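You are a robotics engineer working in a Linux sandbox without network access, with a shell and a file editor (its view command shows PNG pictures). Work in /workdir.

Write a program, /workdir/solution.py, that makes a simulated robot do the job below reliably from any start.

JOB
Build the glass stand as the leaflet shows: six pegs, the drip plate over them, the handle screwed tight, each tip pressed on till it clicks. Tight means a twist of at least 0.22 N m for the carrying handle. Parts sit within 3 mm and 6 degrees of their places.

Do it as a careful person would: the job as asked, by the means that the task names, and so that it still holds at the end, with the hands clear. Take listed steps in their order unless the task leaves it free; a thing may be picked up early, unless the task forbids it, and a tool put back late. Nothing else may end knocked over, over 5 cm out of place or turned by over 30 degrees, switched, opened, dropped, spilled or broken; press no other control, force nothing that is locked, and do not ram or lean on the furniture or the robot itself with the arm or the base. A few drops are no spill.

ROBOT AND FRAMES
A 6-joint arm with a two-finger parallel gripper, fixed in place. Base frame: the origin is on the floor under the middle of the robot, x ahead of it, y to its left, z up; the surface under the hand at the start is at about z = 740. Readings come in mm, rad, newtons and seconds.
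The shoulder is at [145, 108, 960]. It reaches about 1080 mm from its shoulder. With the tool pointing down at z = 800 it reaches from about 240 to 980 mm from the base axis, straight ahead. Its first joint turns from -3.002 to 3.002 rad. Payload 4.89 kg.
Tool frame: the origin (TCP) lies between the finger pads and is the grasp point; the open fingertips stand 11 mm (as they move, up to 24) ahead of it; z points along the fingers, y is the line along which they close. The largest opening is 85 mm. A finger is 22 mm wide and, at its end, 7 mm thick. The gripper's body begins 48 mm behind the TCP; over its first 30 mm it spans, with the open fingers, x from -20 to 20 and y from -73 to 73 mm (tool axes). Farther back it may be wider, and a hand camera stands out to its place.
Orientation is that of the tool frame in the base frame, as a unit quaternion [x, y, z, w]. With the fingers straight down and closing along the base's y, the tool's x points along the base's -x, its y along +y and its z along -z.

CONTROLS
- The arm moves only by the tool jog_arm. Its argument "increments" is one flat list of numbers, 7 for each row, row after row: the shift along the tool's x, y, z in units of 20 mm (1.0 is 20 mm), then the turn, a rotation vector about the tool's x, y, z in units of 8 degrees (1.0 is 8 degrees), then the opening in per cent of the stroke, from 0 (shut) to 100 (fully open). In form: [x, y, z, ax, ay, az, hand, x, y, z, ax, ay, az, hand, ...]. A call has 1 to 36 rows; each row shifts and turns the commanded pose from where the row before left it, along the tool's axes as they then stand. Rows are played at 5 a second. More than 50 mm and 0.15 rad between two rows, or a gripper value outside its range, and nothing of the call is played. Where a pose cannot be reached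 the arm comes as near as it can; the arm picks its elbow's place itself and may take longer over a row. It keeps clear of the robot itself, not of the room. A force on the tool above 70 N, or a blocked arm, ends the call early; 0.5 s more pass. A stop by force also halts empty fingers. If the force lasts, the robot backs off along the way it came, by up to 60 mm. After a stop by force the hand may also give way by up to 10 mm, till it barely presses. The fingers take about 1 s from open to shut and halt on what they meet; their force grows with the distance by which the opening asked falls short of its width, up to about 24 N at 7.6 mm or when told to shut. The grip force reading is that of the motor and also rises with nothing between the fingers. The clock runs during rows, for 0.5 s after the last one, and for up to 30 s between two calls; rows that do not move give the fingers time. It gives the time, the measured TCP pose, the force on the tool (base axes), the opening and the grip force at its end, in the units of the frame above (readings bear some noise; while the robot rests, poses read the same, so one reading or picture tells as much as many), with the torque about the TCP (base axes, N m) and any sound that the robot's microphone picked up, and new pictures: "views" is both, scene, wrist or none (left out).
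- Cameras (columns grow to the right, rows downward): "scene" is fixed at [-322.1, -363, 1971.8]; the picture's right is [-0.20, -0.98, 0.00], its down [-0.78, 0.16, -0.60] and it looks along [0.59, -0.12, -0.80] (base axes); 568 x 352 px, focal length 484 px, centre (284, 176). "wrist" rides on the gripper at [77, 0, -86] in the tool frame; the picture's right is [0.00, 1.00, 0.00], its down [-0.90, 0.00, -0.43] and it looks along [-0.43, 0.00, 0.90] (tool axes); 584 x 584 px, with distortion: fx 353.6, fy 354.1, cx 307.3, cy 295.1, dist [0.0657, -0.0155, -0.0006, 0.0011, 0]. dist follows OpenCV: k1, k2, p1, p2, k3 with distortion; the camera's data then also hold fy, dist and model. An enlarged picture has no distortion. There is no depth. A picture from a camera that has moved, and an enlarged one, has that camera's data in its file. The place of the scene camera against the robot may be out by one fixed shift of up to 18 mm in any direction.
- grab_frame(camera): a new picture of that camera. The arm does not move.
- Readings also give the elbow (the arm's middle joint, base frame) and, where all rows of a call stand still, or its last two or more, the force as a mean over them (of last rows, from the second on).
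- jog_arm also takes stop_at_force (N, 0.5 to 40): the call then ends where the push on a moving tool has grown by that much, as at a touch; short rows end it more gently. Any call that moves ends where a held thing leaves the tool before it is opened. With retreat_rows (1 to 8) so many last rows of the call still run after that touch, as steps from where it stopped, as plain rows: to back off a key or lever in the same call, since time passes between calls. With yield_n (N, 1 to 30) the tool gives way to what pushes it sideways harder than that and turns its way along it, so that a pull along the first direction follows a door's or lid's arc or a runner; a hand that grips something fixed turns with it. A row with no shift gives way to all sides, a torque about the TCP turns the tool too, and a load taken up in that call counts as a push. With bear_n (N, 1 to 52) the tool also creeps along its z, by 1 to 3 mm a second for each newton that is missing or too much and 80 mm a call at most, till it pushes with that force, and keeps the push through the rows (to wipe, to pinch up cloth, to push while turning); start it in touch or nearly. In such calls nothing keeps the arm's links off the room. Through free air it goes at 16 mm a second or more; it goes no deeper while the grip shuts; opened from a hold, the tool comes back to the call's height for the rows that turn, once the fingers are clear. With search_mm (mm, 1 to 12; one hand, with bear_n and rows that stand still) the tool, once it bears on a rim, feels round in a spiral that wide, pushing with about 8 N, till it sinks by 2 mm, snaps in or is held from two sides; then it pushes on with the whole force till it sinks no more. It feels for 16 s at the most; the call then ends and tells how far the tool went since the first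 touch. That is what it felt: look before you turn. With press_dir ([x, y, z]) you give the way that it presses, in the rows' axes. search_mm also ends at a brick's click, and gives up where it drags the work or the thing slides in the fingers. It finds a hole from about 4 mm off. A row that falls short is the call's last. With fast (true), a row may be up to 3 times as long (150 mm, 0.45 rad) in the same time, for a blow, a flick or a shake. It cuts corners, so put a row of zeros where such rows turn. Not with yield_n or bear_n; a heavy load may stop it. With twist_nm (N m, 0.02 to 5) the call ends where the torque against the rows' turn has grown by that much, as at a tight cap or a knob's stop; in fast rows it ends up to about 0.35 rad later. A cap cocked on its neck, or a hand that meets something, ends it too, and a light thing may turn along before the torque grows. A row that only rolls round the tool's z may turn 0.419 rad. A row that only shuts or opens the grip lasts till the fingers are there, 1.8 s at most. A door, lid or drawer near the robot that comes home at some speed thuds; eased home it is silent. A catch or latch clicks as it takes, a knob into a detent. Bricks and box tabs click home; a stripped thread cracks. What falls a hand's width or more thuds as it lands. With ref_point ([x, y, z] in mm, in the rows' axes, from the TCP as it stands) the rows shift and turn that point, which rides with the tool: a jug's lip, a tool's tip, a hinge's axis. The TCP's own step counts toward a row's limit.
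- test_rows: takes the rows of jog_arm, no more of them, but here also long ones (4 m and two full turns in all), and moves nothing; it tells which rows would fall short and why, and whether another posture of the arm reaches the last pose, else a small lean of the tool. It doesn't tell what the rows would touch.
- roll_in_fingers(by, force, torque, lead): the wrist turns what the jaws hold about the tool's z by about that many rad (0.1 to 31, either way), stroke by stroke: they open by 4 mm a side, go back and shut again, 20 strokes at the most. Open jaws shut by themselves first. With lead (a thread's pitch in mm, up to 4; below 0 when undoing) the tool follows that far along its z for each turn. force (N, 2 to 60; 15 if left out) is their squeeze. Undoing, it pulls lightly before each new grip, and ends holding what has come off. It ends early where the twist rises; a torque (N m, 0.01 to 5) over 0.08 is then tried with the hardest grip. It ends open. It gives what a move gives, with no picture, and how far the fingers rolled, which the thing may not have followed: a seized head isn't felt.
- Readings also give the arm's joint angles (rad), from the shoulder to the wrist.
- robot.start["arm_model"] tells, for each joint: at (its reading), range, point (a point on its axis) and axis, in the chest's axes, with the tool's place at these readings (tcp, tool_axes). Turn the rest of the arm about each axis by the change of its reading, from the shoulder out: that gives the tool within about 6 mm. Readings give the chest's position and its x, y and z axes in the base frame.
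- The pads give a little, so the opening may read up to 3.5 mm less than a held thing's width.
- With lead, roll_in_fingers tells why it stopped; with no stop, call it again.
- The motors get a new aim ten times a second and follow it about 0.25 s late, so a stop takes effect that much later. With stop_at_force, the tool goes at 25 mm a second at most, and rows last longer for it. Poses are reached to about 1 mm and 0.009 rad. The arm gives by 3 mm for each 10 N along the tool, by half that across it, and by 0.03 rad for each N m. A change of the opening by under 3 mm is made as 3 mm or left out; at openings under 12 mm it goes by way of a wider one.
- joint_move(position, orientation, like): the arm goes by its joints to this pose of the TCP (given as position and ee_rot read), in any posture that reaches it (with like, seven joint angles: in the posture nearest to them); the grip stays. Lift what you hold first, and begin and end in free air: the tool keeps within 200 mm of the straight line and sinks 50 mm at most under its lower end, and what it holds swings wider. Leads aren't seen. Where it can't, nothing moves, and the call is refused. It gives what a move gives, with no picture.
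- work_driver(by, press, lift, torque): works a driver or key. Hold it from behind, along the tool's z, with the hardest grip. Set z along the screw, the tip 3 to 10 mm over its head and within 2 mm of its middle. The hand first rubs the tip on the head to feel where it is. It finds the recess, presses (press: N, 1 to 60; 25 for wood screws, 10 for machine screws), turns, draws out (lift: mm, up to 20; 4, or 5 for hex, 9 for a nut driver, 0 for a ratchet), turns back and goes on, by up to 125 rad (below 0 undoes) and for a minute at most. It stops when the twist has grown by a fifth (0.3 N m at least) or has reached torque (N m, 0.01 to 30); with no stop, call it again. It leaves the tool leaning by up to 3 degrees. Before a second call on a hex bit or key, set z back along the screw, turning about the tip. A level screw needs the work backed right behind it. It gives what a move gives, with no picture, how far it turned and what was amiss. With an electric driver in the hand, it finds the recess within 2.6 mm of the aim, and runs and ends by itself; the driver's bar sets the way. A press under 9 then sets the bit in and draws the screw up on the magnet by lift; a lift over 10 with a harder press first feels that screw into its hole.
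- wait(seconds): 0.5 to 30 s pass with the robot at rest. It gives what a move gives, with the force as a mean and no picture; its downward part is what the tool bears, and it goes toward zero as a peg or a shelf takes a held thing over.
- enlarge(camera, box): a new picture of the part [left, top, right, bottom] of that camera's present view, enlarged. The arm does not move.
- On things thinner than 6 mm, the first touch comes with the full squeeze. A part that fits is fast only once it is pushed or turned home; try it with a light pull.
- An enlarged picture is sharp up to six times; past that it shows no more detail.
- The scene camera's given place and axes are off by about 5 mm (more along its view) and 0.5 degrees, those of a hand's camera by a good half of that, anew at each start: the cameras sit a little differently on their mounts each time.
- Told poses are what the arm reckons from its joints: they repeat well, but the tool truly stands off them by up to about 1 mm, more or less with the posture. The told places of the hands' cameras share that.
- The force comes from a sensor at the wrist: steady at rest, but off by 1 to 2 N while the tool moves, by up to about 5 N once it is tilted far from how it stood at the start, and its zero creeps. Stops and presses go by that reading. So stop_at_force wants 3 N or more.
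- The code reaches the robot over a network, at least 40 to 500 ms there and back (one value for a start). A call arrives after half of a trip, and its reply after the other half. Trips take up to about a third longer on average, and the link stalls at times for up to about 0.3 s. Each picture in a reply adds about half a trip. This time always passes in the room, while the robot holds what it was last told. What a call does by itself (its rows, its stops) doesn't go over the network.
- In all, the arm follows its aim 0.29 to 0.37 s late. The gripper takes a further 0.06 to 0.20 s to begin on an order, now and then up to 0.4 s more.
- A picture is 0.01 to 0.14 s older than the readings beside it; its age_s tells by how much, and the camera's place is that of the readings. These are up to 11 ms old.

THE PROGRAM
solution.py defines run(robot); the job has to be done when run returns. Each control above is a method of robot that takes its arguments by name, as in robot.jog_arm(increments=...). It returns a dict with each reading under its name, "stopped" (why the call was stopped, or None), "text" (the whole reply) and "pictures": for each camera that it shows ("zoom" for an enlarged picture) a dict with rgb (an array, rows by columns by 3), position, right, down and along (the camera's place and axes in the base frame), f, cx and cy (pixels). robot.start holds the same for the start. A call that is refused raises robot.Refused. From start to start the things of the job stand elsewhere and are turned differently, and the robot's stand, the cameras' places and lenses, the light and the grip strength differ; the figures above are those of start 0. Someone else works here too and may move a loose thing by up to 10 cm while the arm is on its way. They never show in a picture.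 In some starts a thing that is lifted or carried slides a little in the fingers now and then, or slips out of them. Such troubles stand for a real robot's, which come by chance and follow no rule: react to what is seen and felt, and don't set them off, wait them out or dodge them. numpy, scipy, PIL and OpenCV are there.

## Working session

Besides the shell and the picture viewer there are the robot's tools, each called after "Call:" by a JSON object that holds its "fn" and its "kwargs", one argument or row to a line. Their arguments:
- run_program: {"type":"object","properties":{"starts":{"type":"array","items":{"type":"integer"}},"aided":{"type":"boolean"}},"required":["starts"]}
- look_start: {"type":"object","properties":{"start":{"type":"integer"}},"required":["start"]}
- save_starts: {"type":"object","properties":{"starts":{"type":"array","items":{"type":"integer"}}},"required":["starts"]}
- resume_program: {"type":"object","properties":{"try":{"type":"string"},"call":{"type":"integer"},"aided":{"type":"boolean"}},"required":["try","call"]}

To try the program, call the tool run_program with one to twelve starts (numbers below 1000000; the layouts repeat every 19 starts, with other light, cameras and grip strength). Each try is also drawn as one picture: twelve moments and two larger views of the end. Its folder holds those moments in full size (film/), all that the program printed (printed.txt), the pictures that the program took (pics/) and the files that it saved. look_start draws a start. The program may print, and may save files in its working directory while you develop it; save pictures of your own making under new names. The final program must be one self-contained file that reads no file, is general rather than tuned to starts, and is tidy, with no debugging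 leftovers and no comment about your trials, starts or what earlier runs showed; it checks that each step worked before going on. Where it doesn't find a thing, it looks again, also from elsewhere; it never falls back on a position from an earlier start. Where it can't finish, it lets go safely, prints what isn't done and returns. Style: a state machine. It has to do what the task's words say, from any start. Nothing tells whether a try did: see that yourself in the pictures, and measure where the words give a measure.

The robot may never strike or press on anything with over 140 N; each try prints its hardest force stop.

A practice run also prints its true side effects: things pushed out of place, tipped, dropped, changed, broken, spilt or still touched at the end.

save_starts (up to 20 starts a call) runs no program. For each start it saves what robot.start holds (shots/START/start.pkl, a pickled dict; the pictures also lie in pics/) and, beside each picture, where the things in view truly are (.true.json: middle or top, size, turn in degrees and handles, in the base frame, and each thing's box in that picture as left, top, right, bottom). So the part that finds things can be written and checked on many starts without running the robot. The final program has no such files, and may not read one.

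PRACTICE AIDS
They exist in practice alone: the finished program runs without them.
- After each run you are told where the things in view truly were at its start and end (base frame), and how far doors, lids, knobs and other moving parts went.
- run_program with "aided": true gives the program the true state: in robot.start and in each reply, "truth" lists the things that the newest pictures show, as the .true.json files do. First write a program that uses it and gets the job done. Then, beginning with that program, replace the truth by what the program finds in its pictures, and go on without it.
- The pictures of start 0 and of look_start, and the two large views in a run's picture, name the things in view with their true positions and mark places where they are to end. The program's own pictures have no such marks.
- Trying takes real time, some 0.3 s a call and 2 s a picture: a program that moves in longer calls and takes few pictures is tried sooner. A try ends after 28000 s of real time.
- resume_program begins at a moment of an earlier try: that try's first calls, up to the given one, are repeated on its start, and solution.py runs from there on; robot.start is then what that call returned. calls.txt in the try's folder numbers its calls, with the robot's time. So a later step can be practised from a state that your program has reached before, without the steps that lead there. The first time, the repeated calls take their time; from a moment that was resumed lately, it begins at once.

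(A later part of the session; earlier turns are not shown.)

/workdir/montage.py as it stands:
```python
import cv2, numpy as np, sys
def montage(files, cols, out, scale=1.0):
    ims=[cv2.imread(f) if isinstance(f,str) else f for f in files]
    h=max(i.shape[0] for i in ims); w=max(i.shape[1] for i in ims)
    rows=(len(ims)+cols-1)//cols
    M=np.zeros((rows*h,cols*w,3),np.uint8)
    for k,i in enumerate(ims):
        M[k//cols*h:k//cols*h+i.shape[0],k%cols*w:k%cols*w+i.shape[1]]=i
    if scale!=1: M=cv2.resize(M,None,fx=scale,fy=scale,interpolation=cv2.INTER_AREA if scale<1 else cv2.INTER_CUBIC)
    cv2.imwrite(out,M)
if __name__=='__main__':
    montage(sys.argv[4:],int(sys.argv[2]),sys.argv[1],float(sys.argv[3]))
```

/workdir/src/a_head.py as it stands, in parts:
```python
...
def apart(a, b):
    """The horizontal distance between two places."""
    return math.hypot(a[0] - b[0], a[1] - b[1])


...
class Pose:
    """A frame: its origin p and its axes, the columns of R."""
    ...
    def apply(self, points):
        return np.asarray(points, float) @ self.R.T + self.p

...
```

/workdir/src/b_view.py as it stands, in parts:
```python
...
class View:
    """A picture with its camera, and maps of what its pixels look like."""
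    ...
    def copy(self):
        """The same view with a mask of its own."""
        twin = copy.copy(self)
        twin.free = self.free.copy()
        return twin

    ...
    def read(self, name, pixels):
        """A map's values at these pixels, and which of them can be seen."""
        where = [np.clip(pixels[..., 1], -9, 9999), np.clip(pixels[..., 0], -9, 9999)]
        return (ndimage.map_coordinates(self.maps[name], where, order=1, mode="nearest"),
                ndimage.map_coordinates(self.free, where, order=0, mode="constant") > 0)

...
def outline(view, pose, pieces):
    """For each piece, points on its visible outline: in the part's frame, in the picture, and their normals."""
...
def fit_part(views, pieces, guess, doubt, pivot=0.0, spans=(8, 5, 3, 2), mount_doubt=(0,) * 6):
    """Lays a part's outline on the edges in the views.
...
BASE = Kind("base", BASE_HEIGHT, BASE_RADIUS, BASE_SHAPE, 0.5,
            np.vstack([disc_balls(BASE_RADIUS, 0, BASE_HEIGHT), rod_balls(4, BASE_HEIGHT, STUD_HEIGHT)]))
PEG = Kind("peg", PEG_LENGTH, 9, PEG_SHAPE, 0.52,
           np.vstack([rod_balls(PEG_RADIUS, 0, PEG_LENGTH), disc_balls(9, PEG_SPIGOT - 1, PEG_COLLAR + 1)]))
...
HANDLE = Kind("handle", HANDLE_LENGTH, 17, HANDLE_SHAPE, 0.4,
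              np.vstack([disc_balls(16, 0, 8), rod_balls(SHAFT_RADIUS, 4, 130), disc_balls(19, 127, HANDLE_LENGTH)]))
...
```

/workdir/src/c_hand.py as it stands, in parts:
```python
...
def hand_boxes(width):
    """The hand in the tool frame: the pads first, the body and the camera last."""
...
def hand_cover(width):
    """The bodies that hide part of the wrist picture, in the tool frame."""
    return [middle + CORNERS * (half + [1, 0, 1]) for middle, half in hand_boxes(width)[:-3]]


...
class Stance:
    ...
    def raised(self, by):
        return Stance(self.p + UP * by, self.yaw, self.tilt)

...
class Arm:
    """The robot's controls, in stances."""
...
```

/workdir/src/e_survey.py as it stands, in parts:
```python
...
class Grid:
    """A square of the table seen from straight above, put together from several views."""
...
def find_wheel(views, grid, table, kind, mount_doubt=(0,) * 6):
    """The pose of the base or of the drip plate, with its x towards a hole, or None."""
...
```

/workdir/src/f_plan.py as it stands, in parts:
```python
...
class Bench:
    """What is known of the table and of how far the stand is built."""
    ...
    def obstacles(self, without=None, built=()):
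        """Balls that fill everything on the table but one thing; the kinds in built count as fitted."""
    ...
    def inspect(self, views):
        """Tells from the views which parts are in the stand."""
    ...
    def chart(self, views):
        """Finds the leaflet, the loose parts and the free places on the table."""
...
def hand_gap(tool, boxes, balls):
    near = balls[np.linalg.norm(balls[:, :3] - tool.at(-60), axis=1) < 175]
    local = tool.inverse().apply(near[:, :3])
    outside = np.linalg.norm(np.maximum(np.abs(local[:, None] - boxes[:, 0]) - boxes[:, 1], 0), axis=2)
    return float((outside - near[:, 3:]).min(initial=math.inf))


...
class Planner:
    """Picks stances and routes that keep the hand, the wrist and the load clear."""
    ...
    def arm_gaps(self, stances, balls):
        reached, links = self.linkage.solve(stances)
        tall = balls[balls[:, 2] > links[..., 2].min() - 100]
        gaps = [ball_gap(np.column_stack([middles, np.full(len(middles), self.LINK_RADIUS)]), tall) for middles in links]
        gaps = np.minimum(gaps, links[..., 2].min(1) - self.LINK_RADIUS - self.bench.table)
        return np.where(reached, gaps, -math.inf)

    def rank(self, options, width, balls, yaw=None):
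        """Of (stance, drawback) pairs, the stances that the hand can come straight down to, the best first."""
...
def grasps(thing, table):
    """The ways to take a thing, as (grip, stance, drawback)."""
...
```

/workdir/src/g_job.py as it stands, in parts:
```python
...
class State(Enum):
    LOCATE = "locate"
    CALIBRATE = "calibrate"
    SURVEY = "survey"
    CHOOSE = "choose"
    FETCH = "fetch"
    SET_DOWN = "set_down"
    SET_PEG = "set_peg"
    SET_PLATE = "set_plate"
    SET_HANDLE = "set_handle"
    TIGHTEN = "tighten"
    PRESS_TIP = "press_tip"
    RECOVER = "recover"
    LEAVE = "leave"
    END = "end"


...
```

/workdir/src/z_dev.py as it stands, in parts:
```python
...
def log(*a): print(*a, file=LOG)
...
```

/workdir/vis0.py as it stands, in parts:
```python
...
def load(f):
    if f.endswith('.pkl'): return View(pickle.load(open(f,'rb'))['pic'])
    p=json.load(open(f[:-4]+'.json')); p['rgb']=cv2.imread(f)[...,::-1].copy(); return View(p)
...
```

```bash
cd /workdir/runs && for s in 39 41 42 44; do echo "--- $s"; grep -n -m1 -B12 '!! TROUBLE' 013_start$s/log.txt | cut -c1-330; done
```

```text
--- 39
350-  #332 [602.0] 2r g0  p[152.7, -523.1, 766.8] F[0.0, 0.2, 1.0] Tz0.0 w20.9 j6 0.705 
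351-== press_tip #332 [602.0] 
352-  #334 [608.0] 26r g0  p[505.2, -344.0, 954.0] F[0.1, -0.3, 0.3] Tz0.01 w20.9 j6 2.761 
353-  #335 pic
354-  fit tip q0.73 d[ 1.06 -0.33  1.61] tool[ 1.19 -0.24 25.63] ax[-0.31 -0.  ] err[ 0.39 -0.36  0.88] tilt 0.2/0
355-  #336 [609.7] 4r g0  p[503.1, -343.7, 912.2] F[0.6, -0.2, 0.3] Tz0.02 w23.9 j6 2.759 
356-  #337 [610.8] 2r g0  p[504.4, -343.0, 912.2] F[-0.3, -0.5, 0.2] Tz0.01 w24.4 j6 2.773 
357-  #338 [612.4] 9r g0 {'stop_at_force': 5} p[504.6, -342.8, 901.0] F[0.2, 0.0, -2.1] Tz-0.01 w24.4 j6 2.773 stopped in row 5: touch; 's line, as far along as the tool got
358-  #339 [614.9] 9r g0  p[505.4, -344.1, 894.2] F[-1.5, 1.7, 11.4] Tz0.01 w24.4 j6 2.773 heard: snap
359-  #340 [616.0] 2r g0  p[504.9, -343.2, 894.2] F[-0.3, 0.4, -2.0] Tz0.01 w24.4 j6 2.773 
360-  #341 [617.5] 2r g52  p[505.0, -343.2, 895.2] F[0.1, -0.2, 0.4] Tz0.0 w44.4 j6 2.772 
361-== fetch #341 [617.5] tip[ 432. -812.  750.]
362:!! TROUBLE fetch there is no clear way
--- 41
135-== survey #127 [251.2] 
136-  #129 [254.6] 9r g33  p[501.3, -528.8, 1099.4] F[-0.6, 0.3, -0.4] Tz-0.02 w28.3 j6 -0.808 
137-  #130 [259.9] 21r g100  p[675.2, -185.8, 1098.1] F[-0.6, -0.1, 0.0] Tz-0.01 w85.0 j6 -1.806 
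138-  #131 pic
139-  #133 [264.8] 14r g100  p[575.3, -401.8, 1099.5] F[-0.2, 0.8, -0.2] Tz-0.01 w85.0 j6 -1.833 
140-  #134 pic
141-  #136 [270.0] 14r g100  p[408.0, -570.4, 1099.8] F[-0.2, 0.5, -0.2] Tz-0.02 w85.0 j6 -1.845 
142-  #137 pic
143-  #139 [275.0] 14r g100  p[194.8, -673.9, 1098.9] F[0.2, 0.4, -0.5] Tz-0.01 w85.0 j6 -1.857 
144-  #140 pic
145-  fitted {'peg': [0, 1, 2, 3, 4, 5], 'drip plate': [], 'handle': [], 'tip': []} loose [('drip plate', 862, -250, 752, 0), ('handle', 736, -410, 762, 94), ('tip', 272, -748, 750, 0), ('tip', 329, -616, 750, 0), ('tip', 392, -564, 750, 0), ('tip', 541, -287, 750, 0), ('tip', 293, -455, 750, 0), ('tip', 590, -655, 750, 0)] miss
146-== fetch #140 [275.0] drip plate[ 862. -250.  752.]
147:!! TROUBLE fetch there is no clear way
--- 42
240-== survey #229 [445.7] 
241-  #231 [448.0] 7r g71  p[528.9, -500.7, 1099.4] F[0.7, 0.1, -0.2] Tz-0.01 w60.1 j6 -0.269 
242-  #232 [454.0] 26r g100  p[658.1, -231.0, 1100.7] F[1.3, 0.7, 0.4] Tz-0.01 w84.7 j6 -1.812 
243-  #233 pic
244-  #235 [457.8] 14r g100  p[544.3, -437.9, 1099.2] F[1.1, 1.1, -0.4] Tz-0.01 w84.7 j6 -1.836 
245-  #236 pic
246-  #238 [461.7] 14r g100  p[367.6, -594.8, 1099.3] F[1.5, 0.8, 0.4] Tz0.0 w84.7 j6 -1.854 
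247-  #239 pic
248-  #241 [465.6] 14r g100  p[148.8, -684.4, 1099.6] F[1.0, 0.8, 0.5] Tz0.01 w84.7 j6 -1.854 
249-  #242 pic
250-  fitted {'peg': [0, 1, 2, 3, 4, 5], 'drip plate': [0], 'handle': [0], 'tip': []} loose [('tip', 395, -869, 750, 0), ('tip', 230, -676, 750, 0), ('tip', 313, -643, 750, 0), ('tip', 228, -569, 750, 0), ('tip', 564, -666, 750, 0), ('tip', 328, -510, 750, 0)] missing [] cpu 0.6
251-== fetch #242 [465.6] tip[ 564. -666.  750.]
252:!! TROUBLE fetch there is no clear way
--- 44
244-== survey #233 [469.2] 
245-  #235 [471.5] 7r g71  p[494.3, -536.1, 1100.3] F[-0.1, 0.0, -0.3] Tz-0.01 w60.1 j6 -0.337 
246-  #236 [477.2] 25r g100  p[641.1, -274.6, 1100.9] F[0.8, -0.8, 0.5] Tz0.01 w85.0 j6 -1.824 
247-  #237 pic
248-  #239 [481.1] 14r g100  p[514.0, -473.5, 1100.1] F[1.3, -0.4, 0.5] Tz0.01 w85.0 j6 -1.843 
249-  #240 pic
250-  #242 [484.9] 14r g100  p[326.7, -618.6, 1099.5] F[0.8, -0.5, 0.6] Tz0.0 w85.0 j6 -1.852 
251-  #243 pic
252-  #245 [488.7] 14r g100  p[102.2, -692.2, 1099.7] F[1.4, -1.0, 0.3] Tz0.02 w85.0 j6 -1.854 
253-  #246 pic
254-  fitted {'peg': [0, 1, 2, 3, 4, 5], 'drip plate': [0], 'handle': [0], 'tip': []} loose [('tip', 188, -660, 751, 0), ('tip', 277, -655, 751, 0), ('tip', 336, -614, 751, 0), ('tip', 474, -722, 751, 0), ('tip', 579, -664, 751, 0), ('tip', 455, -374, 751, 0)] missing [] cpu 0.6
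255-== fetch #246 [488.7] tip[ 579. -664.  751.]
256:!! TROUBLE fetch there is no clear way
```

```bash
cd /workdir/runs && ls 013_start41 013_start41/pics | head -40; du -sh . ; df -h /workdir | tail -1; ls ../shots/3; grep -n -m3 -B14 '!! TROUBLE' 013_start45/log.txt | cut -c1-300 | head -60
```

```text
013_start41:
calls.txt
film
film.png
log.txt
pics
printed.txt
rec.pkl
solution.py

013_start41/pics:
000_scene.json
000_scene.png
000_wrist.json
000_wrist.png
002_scene.json
002_scene.png
006_wrist.json
006_wrist.png
010_wrist.json
010_wrist.png
013_wrist.json
013_wrist.png
019_wrist.json
019_wrist.png
023_wrist.json
023_wrist.png
027_wrist.json
027_wrist.png
038_wrist.json
038_wrist.png
042_wrist.json
042_wrist.png
045_wrist.json
045_wrist.png
049_wrist.json
049_wrist.png
055_wrist.json
055_wrist.png
065_wrist.json
1.1G	.
/dev/vda        252G  2.5G   79G   3% /
pics
start.pkl
178-  #173 [310.8] 27r g45  p[403.0, -236.8, 878.9] F[2.0, 0.1, -2.1] Tz0.11 w37.8 j6 0.086 
179-  #174 pic
180-  fit handle q0.72 d[ 1.63 -0.73  0.53] tool[-11.     1.86 147.69] ax[-816.36   -4.19] err[-0.53  0.4   0.44] tilt 84.7/84
181-  #175 [313.1] 5r g45  p[404.8, -238.1, 810.7] F[1.4, 0.4, -2.1] Tz0.07 w37.8 j6 0.087 
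182-  #176 [314.3] 2r g45  p[405.9, -238.2, 810.8] F[1.2, 0.3, -2.6] Tz0.06 w37.8 j6 0.087 
183-  #177 [315.6] 2r g45  p[405.9, -238.3, 810.8] F[1.3, 0.3, -2.4] Tz0.06 w37.8 j6 0.087 
184-  #178 [318.2] 9r g45 {'stop_at_force': 5} p[405.5, -238.6, 769.0] F[1.0, 0.7, -2.5] Tz0.04 w37.8 j6 0.087 
185-  #179 [320.1] 2r g0  p[405.4, -238.6, 769.1] F[1.4, 0.5, -2.1] Tz0.06 w13.7 j6 0.093 
186-== set_down #179 [320.1] 
187-  #181 [326.4] 26r g0  p[463.6, -231.2, 853.8] F[0.9, 1.1, 2.0] Tz-0.06 w13.7 j6 -0.316 
188-  #182 pic
189-  fit handle q0.48 d[-0.26 -0.67  3.01] tool[43.82 -0.71 52.3 ] ax[-838.6    -2.07] err[ 1.81 -2.15  2.28] tilt 2.2/1
190-  #183 [328.3] 4r g0  p[462.2, -230.2, 820.4] F[0.7, 0.9, 1.9] Tz-0.02 w13.7 j6 -0.309 out of reach, approached as far as the arm can: row 3 (row 3: the arm would meet the robot's body; short by 6.0 mm and 0.0 rad)
191-  #184 [331.0] 9r g0 {'stop_at_force': 4} p[462.3, -230.2, 819.7] F[0.8, 1.2, 2.0] Tz-0.06 w13.7 j6 -0.309 
192:!! TROUBLE set_down the handle did not come down on the table
--
212-  #206 pic
213-  fit handle q0.71 d[ 1.67 -1.14  0.67] tool[ -9.17   1.59 146.61] ax[-819.52   -7.1 ] err[-1.48  0.14  0.73] tilt 84.7/84
214-  #207 [378.9] 5r g45  p[404.4, -238.8, 809.9] F[1.5, 1.1, -1.8] Tz0.09 w37.8 j6 0.077 
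215-  #208 [381.5] 9r g45 {'stop_at_force': 5} p[404.1, -238.6, 768.1] F[1.8, 0.8, -1.7] Tz0.12 w37.8 j6 0.077 
216-  #209 [383.3] 2r g0  p[404.2, -238.7, 768.3] F[1.7, 0.8, -1.2] Tz0.1 w13.7 j6 0.077 
217-== set_down #209 [383.3] 
218-  #211 [389.7] 26r g0  p[464.5, -231.5, 853.6] F[0.9, 1.2, 1.6] Tz-0.06 w13.7 j6 -0.318 
219-  #212 pic
220-  fit handle q0.49 d[-3.43  0.75  3.87] tool[45.54 -1.08 47.78] ax[-840.59    4.2 ] err[-1.11 -0.05  4.43] tilt 1.9/1
221-  #213 [391.4] 2r g0  p[465.2, -231.4, 848.6] F[0.9, 1.2, 1.9] Tz-0.05 w13.7 j6 -0.305 
222-  #214 pic
223-  fit handle q0.56 d[-0.01  0.04  0.68] tool[44.98 -1.05 47.39] ax[-834.09    4.01] err[-2.54  0.71  4.63] tilt 0.8/3
224-  #215 [393.4] 4r g0  p[466.4, -231.5, 815.3] F[0.6, 1.1, 1.6] Tz-0.03 w13.7 j6 -0.307 
225-  #216 [396.0] 9r g0 {'stop_at_force': 4} p[466.4, -231.5, 815.4] F[0.6, 1.1, 1.7] Tz-0.03 w13.7 j6 -0.307 
226:!! TROUBLE set_down the handle did not come down on the table
--
248-  #239 [443.8] 5r g45  p[403.2, -237.6, 809.9] F[1.8, 0.9, -2.3] Tz0.12 w37.8 j6 0.07 
249-  #240 [445.0] 2r g45  p[404.0, -238.7, 810.8] F[1.4, 0.1, -2.5] Tz0.07 w37.8 j6 0.07 
250-  #241 [446.3] 2r g45  p[404.0, -238.8, 810.8] F[1.4, 0.0, -2.6] Tz0.06 w37.8 j6 0.07 
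251-  #242 [448.9] 9r g45 {'stop_at_force': 5} p[404.4, -238.0, 769.0] F[1.5, 0.6, -2.4] Tz0.11 w37.8 j6 0.072 
252-  #243 [451.0] 2r g0  p[404.4, -238.0, 769.1] F[1.5, 0.7, -2.0] Tz0.11 w13.7 j6 0.072 
253-== set_down #243 [451.0] 
254-  #245 [457.3] 26r g0  p[463.0, -230.5, 853.7] F[1.0, 1.6, 2.1] Tz-0.1 w13.7 j6 -0.323 
255-  #246 pic
256-  fit handle q0.64 d[-3.53  1.1   4.91] tool[44.04 -0.82 48.34] ax[-823.52    9.09] err[-3.    1.9   4.22] tilt 1.3/0
257-  #247 [459.1] 2r g0  p[466.1, -231.5, 848.4] F[0.7, 1.3, 1.5] Tz-0.05 w13.7 j6 -0.311 
258-  #248 pic
259-  fit handle q0.65 d[-0.82  0.69  0.2 ] tool[44.48 -0.63 47.36] ax[-830.8    10.65] err[-3.01  2.21  4.34] tilt 1.1/1
260-  #249 [461.2] 4r g0  p[466.6, -231.9, 814.2] F[1.2, 1.0, 1.8] Tz-0.05 w13.7 j6 -0.307 
261-  #250 [464.0] 9r g0 {'stop_at_force': 4} p[465.6, -231.5, 813.0] F[1.3, 1.0, 1.6] Tz-0.06 w13.7 j6 -0.309 
262:!! TROUBLE set_down the handle did not come down on the table
```

```bash
cd /workdir/runs && grep -n -B12 '!! TROUBLE' 013_start47/log.txt | cut -c1-260 | head -90
```

```text
184-  #179 [341.9] 2r g45  p[381.0, -273.1, 811.1] F[-0.3, 0.3, -1.2] Tz0.08 w38.4 j6 -1.206 
185-  #180 [344.6] 9r g45 {'stop_at_force': 5} p[380.7, -273.0, 770.2] F[-0.3, 0.9, -1.2] Tz0.11 w38.4 j6 -1.206 
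186-  #181 [346.5] 2r g0  p[380.7, -273.0, 770.4] F[-0.5, 0.6, -0.9] Tz0.12 w14.0 j6 -1.206 
187-== set_down #181 [346.5] 
188-  #183 [353.8] 30r g0  p[503.3, -197.3, 876.3] F[2.9, 1.3, -0.5] Tz-0.35 w14.0 j6 -0.168 
189-  #184 pic
190-  fit handle q0.49 d[-3.04  2.02  4.03] tool[71.41  0.23 52.03] ax[-883.89    1.81] err[-1.1   1.02  3.77] tilt 2.7/0
191-  #185 [355.6] 2r g0  p[503.3, -198.1, 872.2] F[3.1, 1.3, -1.4] Tz-0.38 w14.0 j6 -0.159 
192-  #186 pic
193-  fit handle q0.42 d[-1.24  0.48  0.03] tool[72.    0.02 50.86] ax[-888.63    7.64] err[-0.93  1.41  3.29] tilt 0.6/3
194-  #187 [357.6] 4r g0  p[504.5, -197.6, 840.0] F[3.3, 1.5, -1.1] Tz-0.43 w14.0 j6 -0.154 out of reach, approached as far as the arm can: row 3 (row 3: the arm would meet the robot's body; short by 3.0 mm and 0.0 rad)
195-  #188 [360.3] 9r g0 {'stop_at_force': 4} p[504.2, -197.6, 838.9] F[3.4, 1.5, -1.5] Tz-0.43 w14.0 j6 -0.154 
196:!! TROUBLE set_down the handle did not come down on the table
--
218-  #211 [406.7] 5r g45  p[382.1, -276.1, 812.4] F[0.1, -0.3, -1.0] Tz0.02 w37.9 j6 -1.208 
219-  #212 [409.4] 9r g45 {'stop_at_force': 5} p[382.2, -276.1, 770.6] F[-0.1, 0.4, -1.0] Tz0.07 w37.9 j6 -1.208 
220-  #213 [411.3] 2r g0  p[382.2, -276.1, 770.8] F[0.5, 0.1, -0.8] Tz0.05 w13.6 j6 -1.216 
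221-== set_down #213 [411.3] 
222-  #215 [418.6] 30r g0  p[503.7, -197.6, 876.3] F[3.4, 0.9, -0.5] Tz-0.35 w13.6 j6 -0.168 
223-  #216 pic
224-  fit handle q0.49 d[-4.23  2.23  3.28] tool[73.06 -0.18 50.5 ] ax[-891.77   -2.29] err[-2.59  1.39  4.28] tilt 2.5/0
225-  #217 [420.4] 2r g0  p[504.6, -198.3, 872.6] F[3.6, 1.2, -1.0] Tz-0.42 w13.6 j6 -0.155 
226-  #218 pic
227-  fit handle q0.54 d[ 0.43 -0.48 -0.29] tool[73.04 -0.38 51.18] ax[-895.57   -0.64] err[-2.11  0.76  3.82] tilt 0.4/2
228-  #219 [422.4] 4r g0  p[503.1, -197.6, 843.3] F[3.4, 1.9, -1.7] Tz-0.48 w13.6 j6 -0.154 out of reach, approached as far as the arm can: row 3 (row 3: the arm would meet the robot's body; short by 6.0 mm and 0.0 rad)
229-  #220 [423.5] 9r g0 {'stop_at_force': 4} p[503.1, -197.5, 843.2] F[3.5, 1.8, -1.4] Tz-0.48 w13.6 j6 -0.154 out of reach, approached as far as the arm can: row 1 (row 1: the arm would meet the robot's body; short by 3.0 mm and 0.0 rad)
230:!! TROUBLE set_down the handle did not come down on the table
--
247-== fetch #238 [458.0] handle[ 364. -286.  758.]
248-  #240 [461.9] 2r g100  p[232.1, -616.1, 1099.8] F[1.0, 0.7, -1.1] Tz0.01 w85.3 j6 -1.873 
249-  #241 [467.4] 23r g45  p[379.9, -277.3, 879.9] F[0.0, 0.0, -1.1] Tz0.03 w38.4 j6 -1.218 
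250-  #242 pic
251-  fit handle q0.76 d[-0.4   0.45 -1.49] tool[ 19.41   0.47 154.83] ax[-855.4    -1.53] err[-0.07 -0.77 -0.01] tilt 88.5/90
252-  #243 [469.9] 5r g45  p[379.0, -278.0, 811.9] F[0.5, -0.1, -0.7] Tz0.02 w38.4 j6 -1.22 
253-  #244 [471.2] 2r g45  p[379.0, -278.0, 811.9] F[0.6, -0.1, -0.9] Tz0.02 w38.4 j6 -1.22 
254-  #245 [472.5] 2r g45  p[377.8, -277.0, 811.9] F[0.9, 0.2, -1.3] Tz0.01 w38.4 j6 -1.222 
255-  #246 [475.2] 9r g45 {'stop_at_force': 5} p[377.5, -277.2, 770.2] F[-0.4, -0.1, -1.0] Tz0.04 w38.4 j6 -1.222 
256-  #247 [477.1] 2r g0  p[377.5, -277.2, 770.1] F[0.0, 0.0, -0.7] Tz0.04 w13.6 j6 -1.222 
257-== set_down #247 [477.1] 
258-  #249 [479.3] 30r g0  p[377.7, -277.4, 891.8] F[-0.1, 0.4, -2.1] Tz0.04 w0.0 j6 -1.223 stopped in row 6: the held thing left the tool; the commanded pose is now the measured one
259:!! TROUBLE set_down the arm did not get where it was sent (stopped in row 6: the held thing left the tool; the commanded pose is now the measured one)
--
290-  #284 [545.5] 2r g45  p[351.5, -290.3, 812.2] F[0.0, 0.2, -0.8] Tz0.05 w37.9 j6 -1.239 
291-  #285 [548.2] 9r g45 {'stop_at_force': 5} p[351.7, -290.8, 770.8] F[0.7, 0.2, -1.1] Tz0.03 w37.9 j6 -1.239 
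292-  #286 [550.1] 2r g0  p[351.6, -290.8, 770.7] F[-0.1, 0.1, -1.5] Tz0.04 w13.6 j6 -1.243 
293-== set_down #286 [550.1] 
294-  #288 [557.4] 30r g0  p[502.7, -197.8, 877.0] F[3.5, 1.2, -1.2] Tz-0.4 w13.6 j6 -0.162 
295-  #289 pic
296-  fit handle q0.41 d[-1.16  0.07  4.19] tool[71.38 -0.51 53.06] ax[-890.95    4.02] err[ 0.04 -0.14  3.22] tilt 2.3/1
297-  #290 [559.2] 2r g0  p[502.3, -196.9, 873.2] F[3.6, 1.9, -2.0] Tz-0.49 w13.6 j6 -0.154 
298-  #291 pic
299-  fit handle q0.45 d[-0.83  0.86  0.04] tool[71.86 -0.18 52.02] ax[-890.96    5.25] err[-0.72  1.47  4.02] tilt 0.2/3
300-  #292 [561.2] 4r g0  p[502.1, -197.1, 841.5] F[3.6, 1.9, -1.5] Tz-0.49 w13.6 j6 -0.154 out of reach, approached as far as the arm can: row 3 (row 3: the arm would meet the robot's body; short by 5.0 mm and 0.0 rad)
301-  #293 [562.3] 9r g0 {'stop_at_force': 4} p[502.1, -197.1, 841.7] F[3.2, 2.1, -1.7] Tz-0.49 w13.6 j6 -0.154 out of reach, approached as far as the arm can: row 1 (row 1: the arm would meet the robot's body; short by 3.0 mm and 0.0 rad)
302:!! TROUBLE set_down the handle did not come down on the table
--
319-== fetch #311 [596.7] handle[ 336. -299.  758.]
320-  #313 [601.0] 2r g100  p[231.6, -615.1, 1099.0] F[0.4, 1.4, -0.9] Tz0.01 w84.8 j6 -1.869 
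321-  #314 [606.3] 22r g45  p[349.9, -292.5, 879.4] F[0.0, 0.3, -1.4] Tz0.07 w38.4 j6 -1.251 
322-  #315 pic
323-  fit handle q0.80 d[ 0.45 -0.66  1.77] tool[ 18.55  -1.01 150.4 ] ax[-870.31    7.91] err[ 0.15 -0.62  0.73] tilt 90.4/90
324-  #316 [608.7] 5r g45  p[350.7, -291.8, 810.9] F[0.1, 0.1, -1.4] Tz0.04 w38.4 j6 -1.253 
325-  #317 [611.4] 9r g45 {'stop_at_force': 5} p[350.9, -292.4, 770.2] F[0.0, -0.2, -1.8] Tz0.02 w38.4 j6 -1.257 
326-  #318 [613.3] 2r g0  p[350.9, -292.4, 770.1] F[0.0, -0.4, -1.3] Tz0.0 w13.6 j6 -1.257 
327-== set_down #318 [613.3] 
328-  #320 [620.7] 30r g0  p[503.8, -197.8, 876.2] F[3.8, 1.2, -1.4] Tz-0.42 w13.6 j6 -0.157 
329-  #321 pic
330-  fit handle q0.29 d[-1.95  0.83  0.87] tool[74.31 -0.26 53.48] ax[-881.39    1.21] err[-4.09  2.21  9.72] tilt 1.0/3
331:!! TROUBLE set_down the handle is not seen in the fingers as it was taken
--
364-  #359 [698.7] 2r g45  p[342.8, -297.7, 811.3] F[0.7, 0.5, -1.2] Tz0.04 w37.9 j6 -1.3 
365-  #360 [701.4] 9r g45 {'stop_at_force': 5} p[342.9, -297.6, 769.7] F[0.4, 0.2, -1.5] Tz0.03 w37.7 j6 -1.3 
366-  #361 [703.3] 2r g0  p[342.9, -297.7, 769.8] F[0.7, -0.1, -1.5] Tz0.03 w13.6 j6 -1.3 
367-== set_down #361 [703.3] 
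368-  #363 [710.7] 30r g0  p[503.2, -198.1, 876.2] F[3.4, 1.1, -1.6] Tz-0.38 w13.6 j6 -0.162 
369-  #364 pic
370-  fit handle q0.52 d[-2.43  1.36  4.55] tool[71.58 -0.04 50.83] ax[-886.69   -0.2 ] err[-1.76  1.    4.4 ] tilt 1.6/1
371-  #365 [712.5] 2r g0  p[504.6, -199.0, 871.5] F[3.5, 2.0, -1.6] Tz-0.48 w13.6 j6 -0.157 
372-  #366 pic
373-  fit handle q0.54 d[-0.76  0.53  0.65] tool[71.44  0.03 49.71] ax[-888.1    -0.96] err[-1.69  1.35  4.63] tilt 0.4/2
374-  #367 [714.5] 4r g0  p[504.5, -198.7, 839.1] F[3.4, 1.8, -2.1] Tz-0.46 w13.6 j6 -0.152 out of reach, approached as far as the arm can: row 3 (row 3: the arm would meet the robot's body; short by 3.0 mm and 0.0 rad)
375-  #368 [717.2] 9r g0 {'stop_at_force': 4} p[504.6, -198.5, 837.9] F[3.4, 1.9, -2.3] Tz-0.46 w13.6 j6 -0.152 
376:!! TROUBLE set_down the handle did not come down on the table
```

```bash
cd /workdir/runs && grep -n -B10 -A3 '!! TROUBLE' 013_start46/log.txt | cut -c1-260 | head -60; grep -h 'left the tool\|thud' 01[23]_*/log.txt | cut -c1-200; for d in 01[23]_*; do echo $d; grep -h '  fit ' $d/log.txt | awk '{print}' | python3 -c "
import sys,re
import numpy as np
for l in sys.stdin:
    m=re.search(r'fit (.*?) q([\d.]+) d\[(.*?)\]',l); d=np.array(m.group(3).split(),float)
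    if np.linalg.norm(d)>4.5 and m.group(1)!='handle': print('   ',l.strip()[:170])
"; done
```

```text
304-  #290 [552.7] 2r g52  p[522.6, -294.5, 894.3] F[-0.2, -0.5, -0.3] Tz0.0 w44.9 j6 -1.607 
305-== fetch #290 [552.7] tip[ 264. -336.  750.]
306-  #292 [558.0] 21r g52  p[263.9, -335.6, 816.8] F[-0.4, -0.4, 0.6] Tz0.0 w44.9 j6 -2.155 
307-  #293 pic
308-  fit tip q1.00 d[-0.08  0.04  0.  ] tool[ 0.56 -0.24 77.44] ax[ 0.76 -1.85] err[-0.27 -0.31 -0.14] tilt 0.0/0
309-  #294 [559.4] 2r g52  p[263.8, -335.8, 809.0] F[-0.3, -0.6, 0.3] Tz0.01 w44.9 j6 -2.155 
310-  #295 [560.5] 2r g52  p[263.8, -336.8, 809.1] F[-0.6, -0.4, 0.2] Tz0.01 w44.9 j6 -2.155 
311-  #296 [561.7] 2r g52  p[263.8, -336.8, 809.1] F[-0.5, -0.4, 0.0] Tz0.0 w44.9 j6 -2.155 
312-  #297 [564.3] 9r g52 {'stop_at_force': 5} p[263.8, -336.6, 766.4] F[-0.3, -0.5, 0.1] Tz0.0 w44.9 j6 -2.157 
313-  #298 [566.1] 2r g0  p[263.7, -336.6, 766.5] F[0.0, -0.7, 0.4] Tz0.0 w20.0 j6 -2.157 
314:!! TROUBLE fetch the fingers closed to 20.0 mm on the tip
315-== recover #298 [566.1] 
316-  #299 [567.2] 2r g45  p[263.7, -336.6, 766.5] F[0.1, -0.8, 0.2] Tz0.0 w38.0 j6 -2.157 
317-  #300 [570.6] 13r g45  p[264.2, -335.8, 1099.1] F[-0.5, -0.6, -0.8] Tz-0.03 w38.0 j6 -2.154 
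--
324-  #309 [582.7] 12r g100  p[332.5, -441.4, 1099.1] F[0.5, -0.2, 0.3] Tz-0.01 w85.1 j6 -1.929 
325-  #310 pic
326-  #312 [586.2] 12r g100  p[166.4, -525.7, 1099.5] F[0.1, -0.8, -0.2] Tz-0.01 w85.1 j6 -1.93 
327-  #313 pic
328-  fitted {'peg': [0, 1, 2, 3, 4, 5], 'drip plate': [0], 'handle': [0], 'tip': [0, 4, 5]} loose [('tip', 340, -683, 750, 0), ('tip', 70, -589, 750, 0), ('tip', 264, -336, 750, 0)] missing [] cpu 0.6
329-== fetch #313 [586.2] tip[ 264. -336.  750.]
330-  #315 [588.3] 2r g100  p[166.4, -526.8, 1100.0] F[0.2, -0.8, -0.1] Tz-0.02 w85.1 j6 -1.93 
331-  #316 [593.1] 20r g52  p[264.7, -336.5, 816.5] F[-0.3, -0.6, 0.5] Tz0.0 w44.9 j6 -1.637 
332-  #317 pic
333-  fit tip q0.42 d[3.13 0.72 0.  ] tool[-2.34  0.03 77.14] ax[-2.25  1.72] err[95.08 12.32 -1.14] tilt 0.0/0
334:!! TROUBLE fetch the tip is no longer where it was seen
335-== recover #317 [593.1] 
336-  #318 [594.5] 2r g74  p[264.7, -336.5, 816.6] F[-0.1, -0.6, 0.8] Tz0.0 w62.8 j6 -1.628 
337-  #319 [597.5] 11r g74  p[264.6, -335.4, 1099.8] F[-0.3, -0.4, -0.3] Tz-0.04 w62.8 j6 -1.628 
  #249 [479.3] 30r g0  p[377.7, -277.4, 891.8] F[-0.1, 0.4, -2.1] Tz0.04 w0.0 j6 -1.223 stopped in row 6: the held thing left the tool; the commanded pose is now the measured one
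!! TROUBLE set_down the arm did not get where it was sent (stopped in row 6: the held thing left the tool; the commanded pose is now the measured one)
012_start19
012_start21
013_start39
013_start41
013_start42
013_start43
013_start44
013_start45
013_start46
013_start47
    fit base q0.94 d[ 4.55 -1.73  0.  ] tool[33.04  1.8  46.17] ax[-1.8  -5.72] err[ 0.7  -0.23 -0.74] tilt 0.0/0
```

```bash
cd /workdir && cat >> dev.py <<'EOF'
from PIL import Image
def recs(d): return pickle.load(open(f'/workdir/runs/{d}/rec.pkl','rb'))
def rv(d,n,mount=None):
    r=next(r for r in recs(d) if r['n']==n); pic=dict(r['pic']); pic['rgb']=np.array(Image.open(f"/workdir/runs/{d}/pics/{n:03d}_{r['cam']}.png").convert('RGB'))
    tool=Pose(r['p'],r['R']); v=View(pic,r['mount'] if mount is None else mount,[tool.apply(b) for b in hand_cover(r['w'])]) if r['cam']=='wrist' else View(pic)
    v.rgb=pic['rgb']; v.tool=tool; v.truth=r['truth']; v.rec=r; return v
def linkage(d):
    st=pickle.load(open(f"/workdir/shots/{int(d.split('start')[1])%19}/start.pkl",'rb'))
    class R: start=st
    return Arm(R).linkage
def bench_at(d,n):
    """bench as of the last survey before call n"""
    import re
    txt=open(f'/workdir/runs/{d}/log.txt').read(); m=re.search(r'table ([\d.]+) base \[(.*?)\]',txt)
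    b=Bench(); b.table=float(m.group(1)); p=np.array(m.group(2).split(),float)
    cal=[rv(d,r['n']) for r in recs(d) if r['state']=='calibrate']
    b.base=find_wheel(cal[:1],Grid(p,200,3),b.table,BASE); b.base.p=p
    groups=[];prev=None
    for r in recs(d):
        if r['n']>n: break
        if r['state']=='survey':
            if prev!='survey' or len(groups[-1])>=4 and r['n']-groups[-1][-1]>4: groups.append([])
            groups[-1].append(r['n'])
        prev=r['state']
    for g in (groups[:1]+groups[1:][-1:]):
        vs=[rv(d,k) for k in g]; b.inspect(vs); b.chart([v.copy() for v in vs])
    b.views=vs
    return b
EOF
cat > t30.py <<'EOF'
from dev import *
for d,n,mid in (('013_start39',341,(432,-812)),('013_start41',140,(862,-250)),('013_start42',242,(564,-666)),('013_start44',246,(579,-664))):
    b=bench_at(d,n); b.fitted[PEG]=set(range(6)); L=linkage(d); P=Planner(L,b)
    t=min(b.loose,key=lambda t:apart(t.middle,mid)); print(d,t.kind.name,t.middle,'leaflet',b.leaflet[:,0],b.leaflet[:,1])
    ways=grasps(t,b.table); g=ways[0][0]
    rk=P.rank([w[1:] for w in ways],g.opening,b.obstacles(t),0.7)
    print(len(ways),len(rk))
    for s in rk[:8]:
        boxes=hand_boxes(85); balls=b.obstacles()
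        print('  ',round(s.yaw,2),s.tilt,'hand',[round(hand_gap(s.raised(h).pose,boxes,balls)) for h in (50,150,250,333)],'arm',P.arm_gaps([s.raised(h) for h in (0,50,150,250,333,400)],balls).round())
EOF
python3 t30.py
```

```text
Traceback (most recent call last):
  File "/workdir/t30.py", line 3, in <module>
    b=bench_at(d,n); b.fitted[PEG]=set(range(6)); L=linkage(d); P=Planner(L,b)
  File "/workdir/dev.py", line 47, in bench_at
    cal=[rv(d,r['n']) for r in recs(d) if r['state']=='calibrate']
         ~~^^^^^^^^^^
  File "/workdir/dev.py", line 35, in rv
    r=next(r for r in recs(d) if r['n']==n); pic=dict(r['pic']); pic['rgb']=np.array(Image.open(f"/workdir/runs/{d}/pics/{n:03d}_{r['cam']}.png").convert('RGB'))
                                                                                     ~~~~~~~~~~^^^^^^^^^^^^^^^^^^^^^^^^^^^^^^^^^^^^^^^^^^^^^^^^^^
FileNotFoundError: [Errno 2] No such file or directory: '/workdir/runs/013_start39/pics/008_wrist.png'
```

```bash
cd /workdir && ls runs/013_start39/pics | grep png | head -12; head -14 runs/013_start39/calls.txt | cut -c1-150; grep pic runs/013_start39/log.txt | head -8
```

```text
000_scene.png
000_wrist.png
002_scene.png
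005_wrist.png
009_wrist.png
012_wrist.png
017_wrist.png
021_wrist.png
025_wrist.png
035_wrist.png
038_wrist.png
042_wrist.png
1 1.7 s jog_arm
2 1.8 s grab_frame
3 1.9 s test_rows
4 5.2 s jog_arm
5 5.3 s grab_frame
6 5.5 s test_rows
7 11.4 s jog_arm
8 11.5 s grab_frame
9 11.6 s test_rows
10 14.7 s jog_arm
11 14.8 s grab_frame
12 15.0 s test_rows
13 22.9 s jog_arm
14 25.9 s jog_arm
  #2 pic
  #5 pic
  #8 pic
  #11 pic
  #15 pic
  #18 pic
  #21 pic
  #29 pic
```

```bash
cd /workdir && python3 - <<'EOF'
s=open('dev.py').read()
s=s.replace("""Image.open(f"/workdir/runs/{d}/pics/{n:03d}_{r['cam']}.png")""","""Image.open(picfile(d,n))""")
s=s.replace("def rv(d,n,mount=None):","""def picfile(d,n):
    fs=sorted((f for f in glob.glob(f'/workdir/runs/{d}/pics/*.png') if not os.path.basename(f).startswith('000')),key=lambda f:int(os.path.basename(f).split('_')[0]))
    ns=[r['n'] for r in recs(d)]; return fs[len(fs)-len(ns)+ns.index(n)]
def rv(d,n,mount=None):""")
open('dev.py','w').write(s)
EOF
python3 t30.py
```

```text
013_start39 tip [ 432.06 -811.58  750.06] leaflet [[ 547.55 -651.99  739.56]
 [ 906.72 -387.55  739.56]] [[ 657.23 -800.97 1004.56]
 [1016.4  -536.53 1004.56]]
145 81Traceback (most recent call last):
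  File "/workdir/t30.py", line 10, in <module>
    print('  ',round(s.yaw,2),s.tilt,'hand',[round(hand_gap(s.raised(h).pose,boxes,balls)) for h in (50,150,250,333)],'arm',P.arm_gaps([s.raised(h) for h in (0,50,150,250,333,400)],balls).round())
                                             ~~~~~^^^^^^^^^^^^^^^^^^^^^^^^^^^^^^^^^^^^^^^^
OverflowError: cannot convert float infinity to integer
```

```bash
cd /workdir && sed -i 's/round(hand_gap(s.raised(h).pose,boxes,balls))/round(min(999,hand_gap(s.raised(h).pose,boxes,balls)))/; s/rk\[:8\]/rk[:4]/' t30.py && python3 t30.py
```

```text
013_start39 tip [ 432.06 -811.58  750.06] leaflet [[ 547.55 -651.99  739.56]
 [ 906.72 -387.55  739.56]] [[ 657.23 -800.97 1004.56]
 [1016.4  -536.53 1004.56]]
145 81
   0.79 0 hand [59, 999, 999, 999] arm [142. 154. 185. -inf -inf -inf]
   0.52 0 hand [59, 999, 999, 999] arm [142. 154. 185. -inf -inf -inf]
   1.05 0 hand [58, 999, 999, 999] arm [142. 154. 185. -inf -inf -inf]
   0.26 0 hand [59, 999, 999, 999] arm [142. 154. 185. -inf -inf -inf]
013_start41 drip plate [ 862.12 -249.68  751.56] leaflet [[ 512.86 -803.02  739.56]
 [ 837.57 -506.28  739.56]] [[ 637.66 -939.58 1004.56]
 [ 962.37 -642.84 1004.56]]
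9 6
   0.97 0 hand [54, 999, 999, 999] arm [125. 164. 253. 333. -inf -inf]
   -0.08 0 hand [54, 999, 999, 999] arm [125. 164. 253. 333. -inf -inf]
   2.01 0 hand [54, 999, 999, 999] arm [125. 164. 253. 333. -inf -inf]
   -1.13 0 hand [54, 999, 999, 999] arm [124. 164. 253. 333. -inf -inf]
013_start42 tip [ 563.57 -666.26  750.36] leaflet [[ 563.55 -744.65  739.86]
 [ 912.36 -477.23  739.86]] [[ 676.11 -891.46 1004.86]
 [1024.92 -624.05 1004.86]]
145 61
   0.79 0 hand [23, 44, 999, 999] arm [ 44.  85. 167. 247. -inf -inf]
   1.05 0 hand [25, 54, 999, 999] arm [ 44.  85. 167. 247. -inf -inf]
   -0.52 0 hand [23, 44, 999, 999] arm [ 44.  85. 167. 247. -inf -inf]
   -0.79 0 hand [23, 55, 999, 999] arm [ 44.  85. 167. 247. -inf -inf]
013_start44 tip [ 578.61 -664.13  750.66] leaflet [[ 544.02 -799.51  740.16]
 [ 826.91 -478.58  740.16]] [[ 682.8  -921.84 1005.16]
 [ 965.69 -600.91 1005.16]]
145 36
   1.83 0 hand [20, 49, 999, 999] arm [ 29.  75. 157. 239. -inf -inf]
   1.57 0 hand [17, 39, 999, 999] arm [ 29.  75. 157. 239. -inf -inf]
   1.57 -0.2 hand [28, 42, 999, 999] arm [ 63.  96. 176. -inf -inf -inf]
   0.0 0 hand [18, 52, 999, 999] arm [ 29.  75. 157. 239. -inf -inf]
```

```bash
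cd /workdir && cat > t31.py <<'EOF'
from dev import *
ims=[]
for d in ('013_start45','013_start47','013_start39','013_start46'):
    rs=[r for r in recs(d) if r['state'] in('set_down','set_handle') and r['cam']=='wrist']
    for r in (rs[0],rs[-1]):
        v=rv(d,r['n']); pose=v.tool@Pose(r['hold'][1],r['hold'][2])
        p,q=fit_part([v],HANDLE.shape,pose,(2,0.5,3,0.005,0.05,0),90,(12,8,5,3,2))
        im=v.rgb[...,::-1].copy()
        for _,_,s,_ in outline(v,p,HANDLE.shape):
            for k in s: cv2.circle(im,tuple(np.rint(k).astype(int)),1,(0,0,255),-1)
        cv2.putText(im,f'{d} {r["n"]} q{q:.2f}',(5,20),0,0.7,(0,255,255),2); ims.append(cv2.resize(im,(440,440),interpolation=cv2.INTER_AREA))
cv2.imwrite('/tmp/m.png',np.vstack([np.hstack(ims[0::2]),np.hstack(ims[1::2])]))
EOF
python3 t31.py
```

```text
(no output)
```

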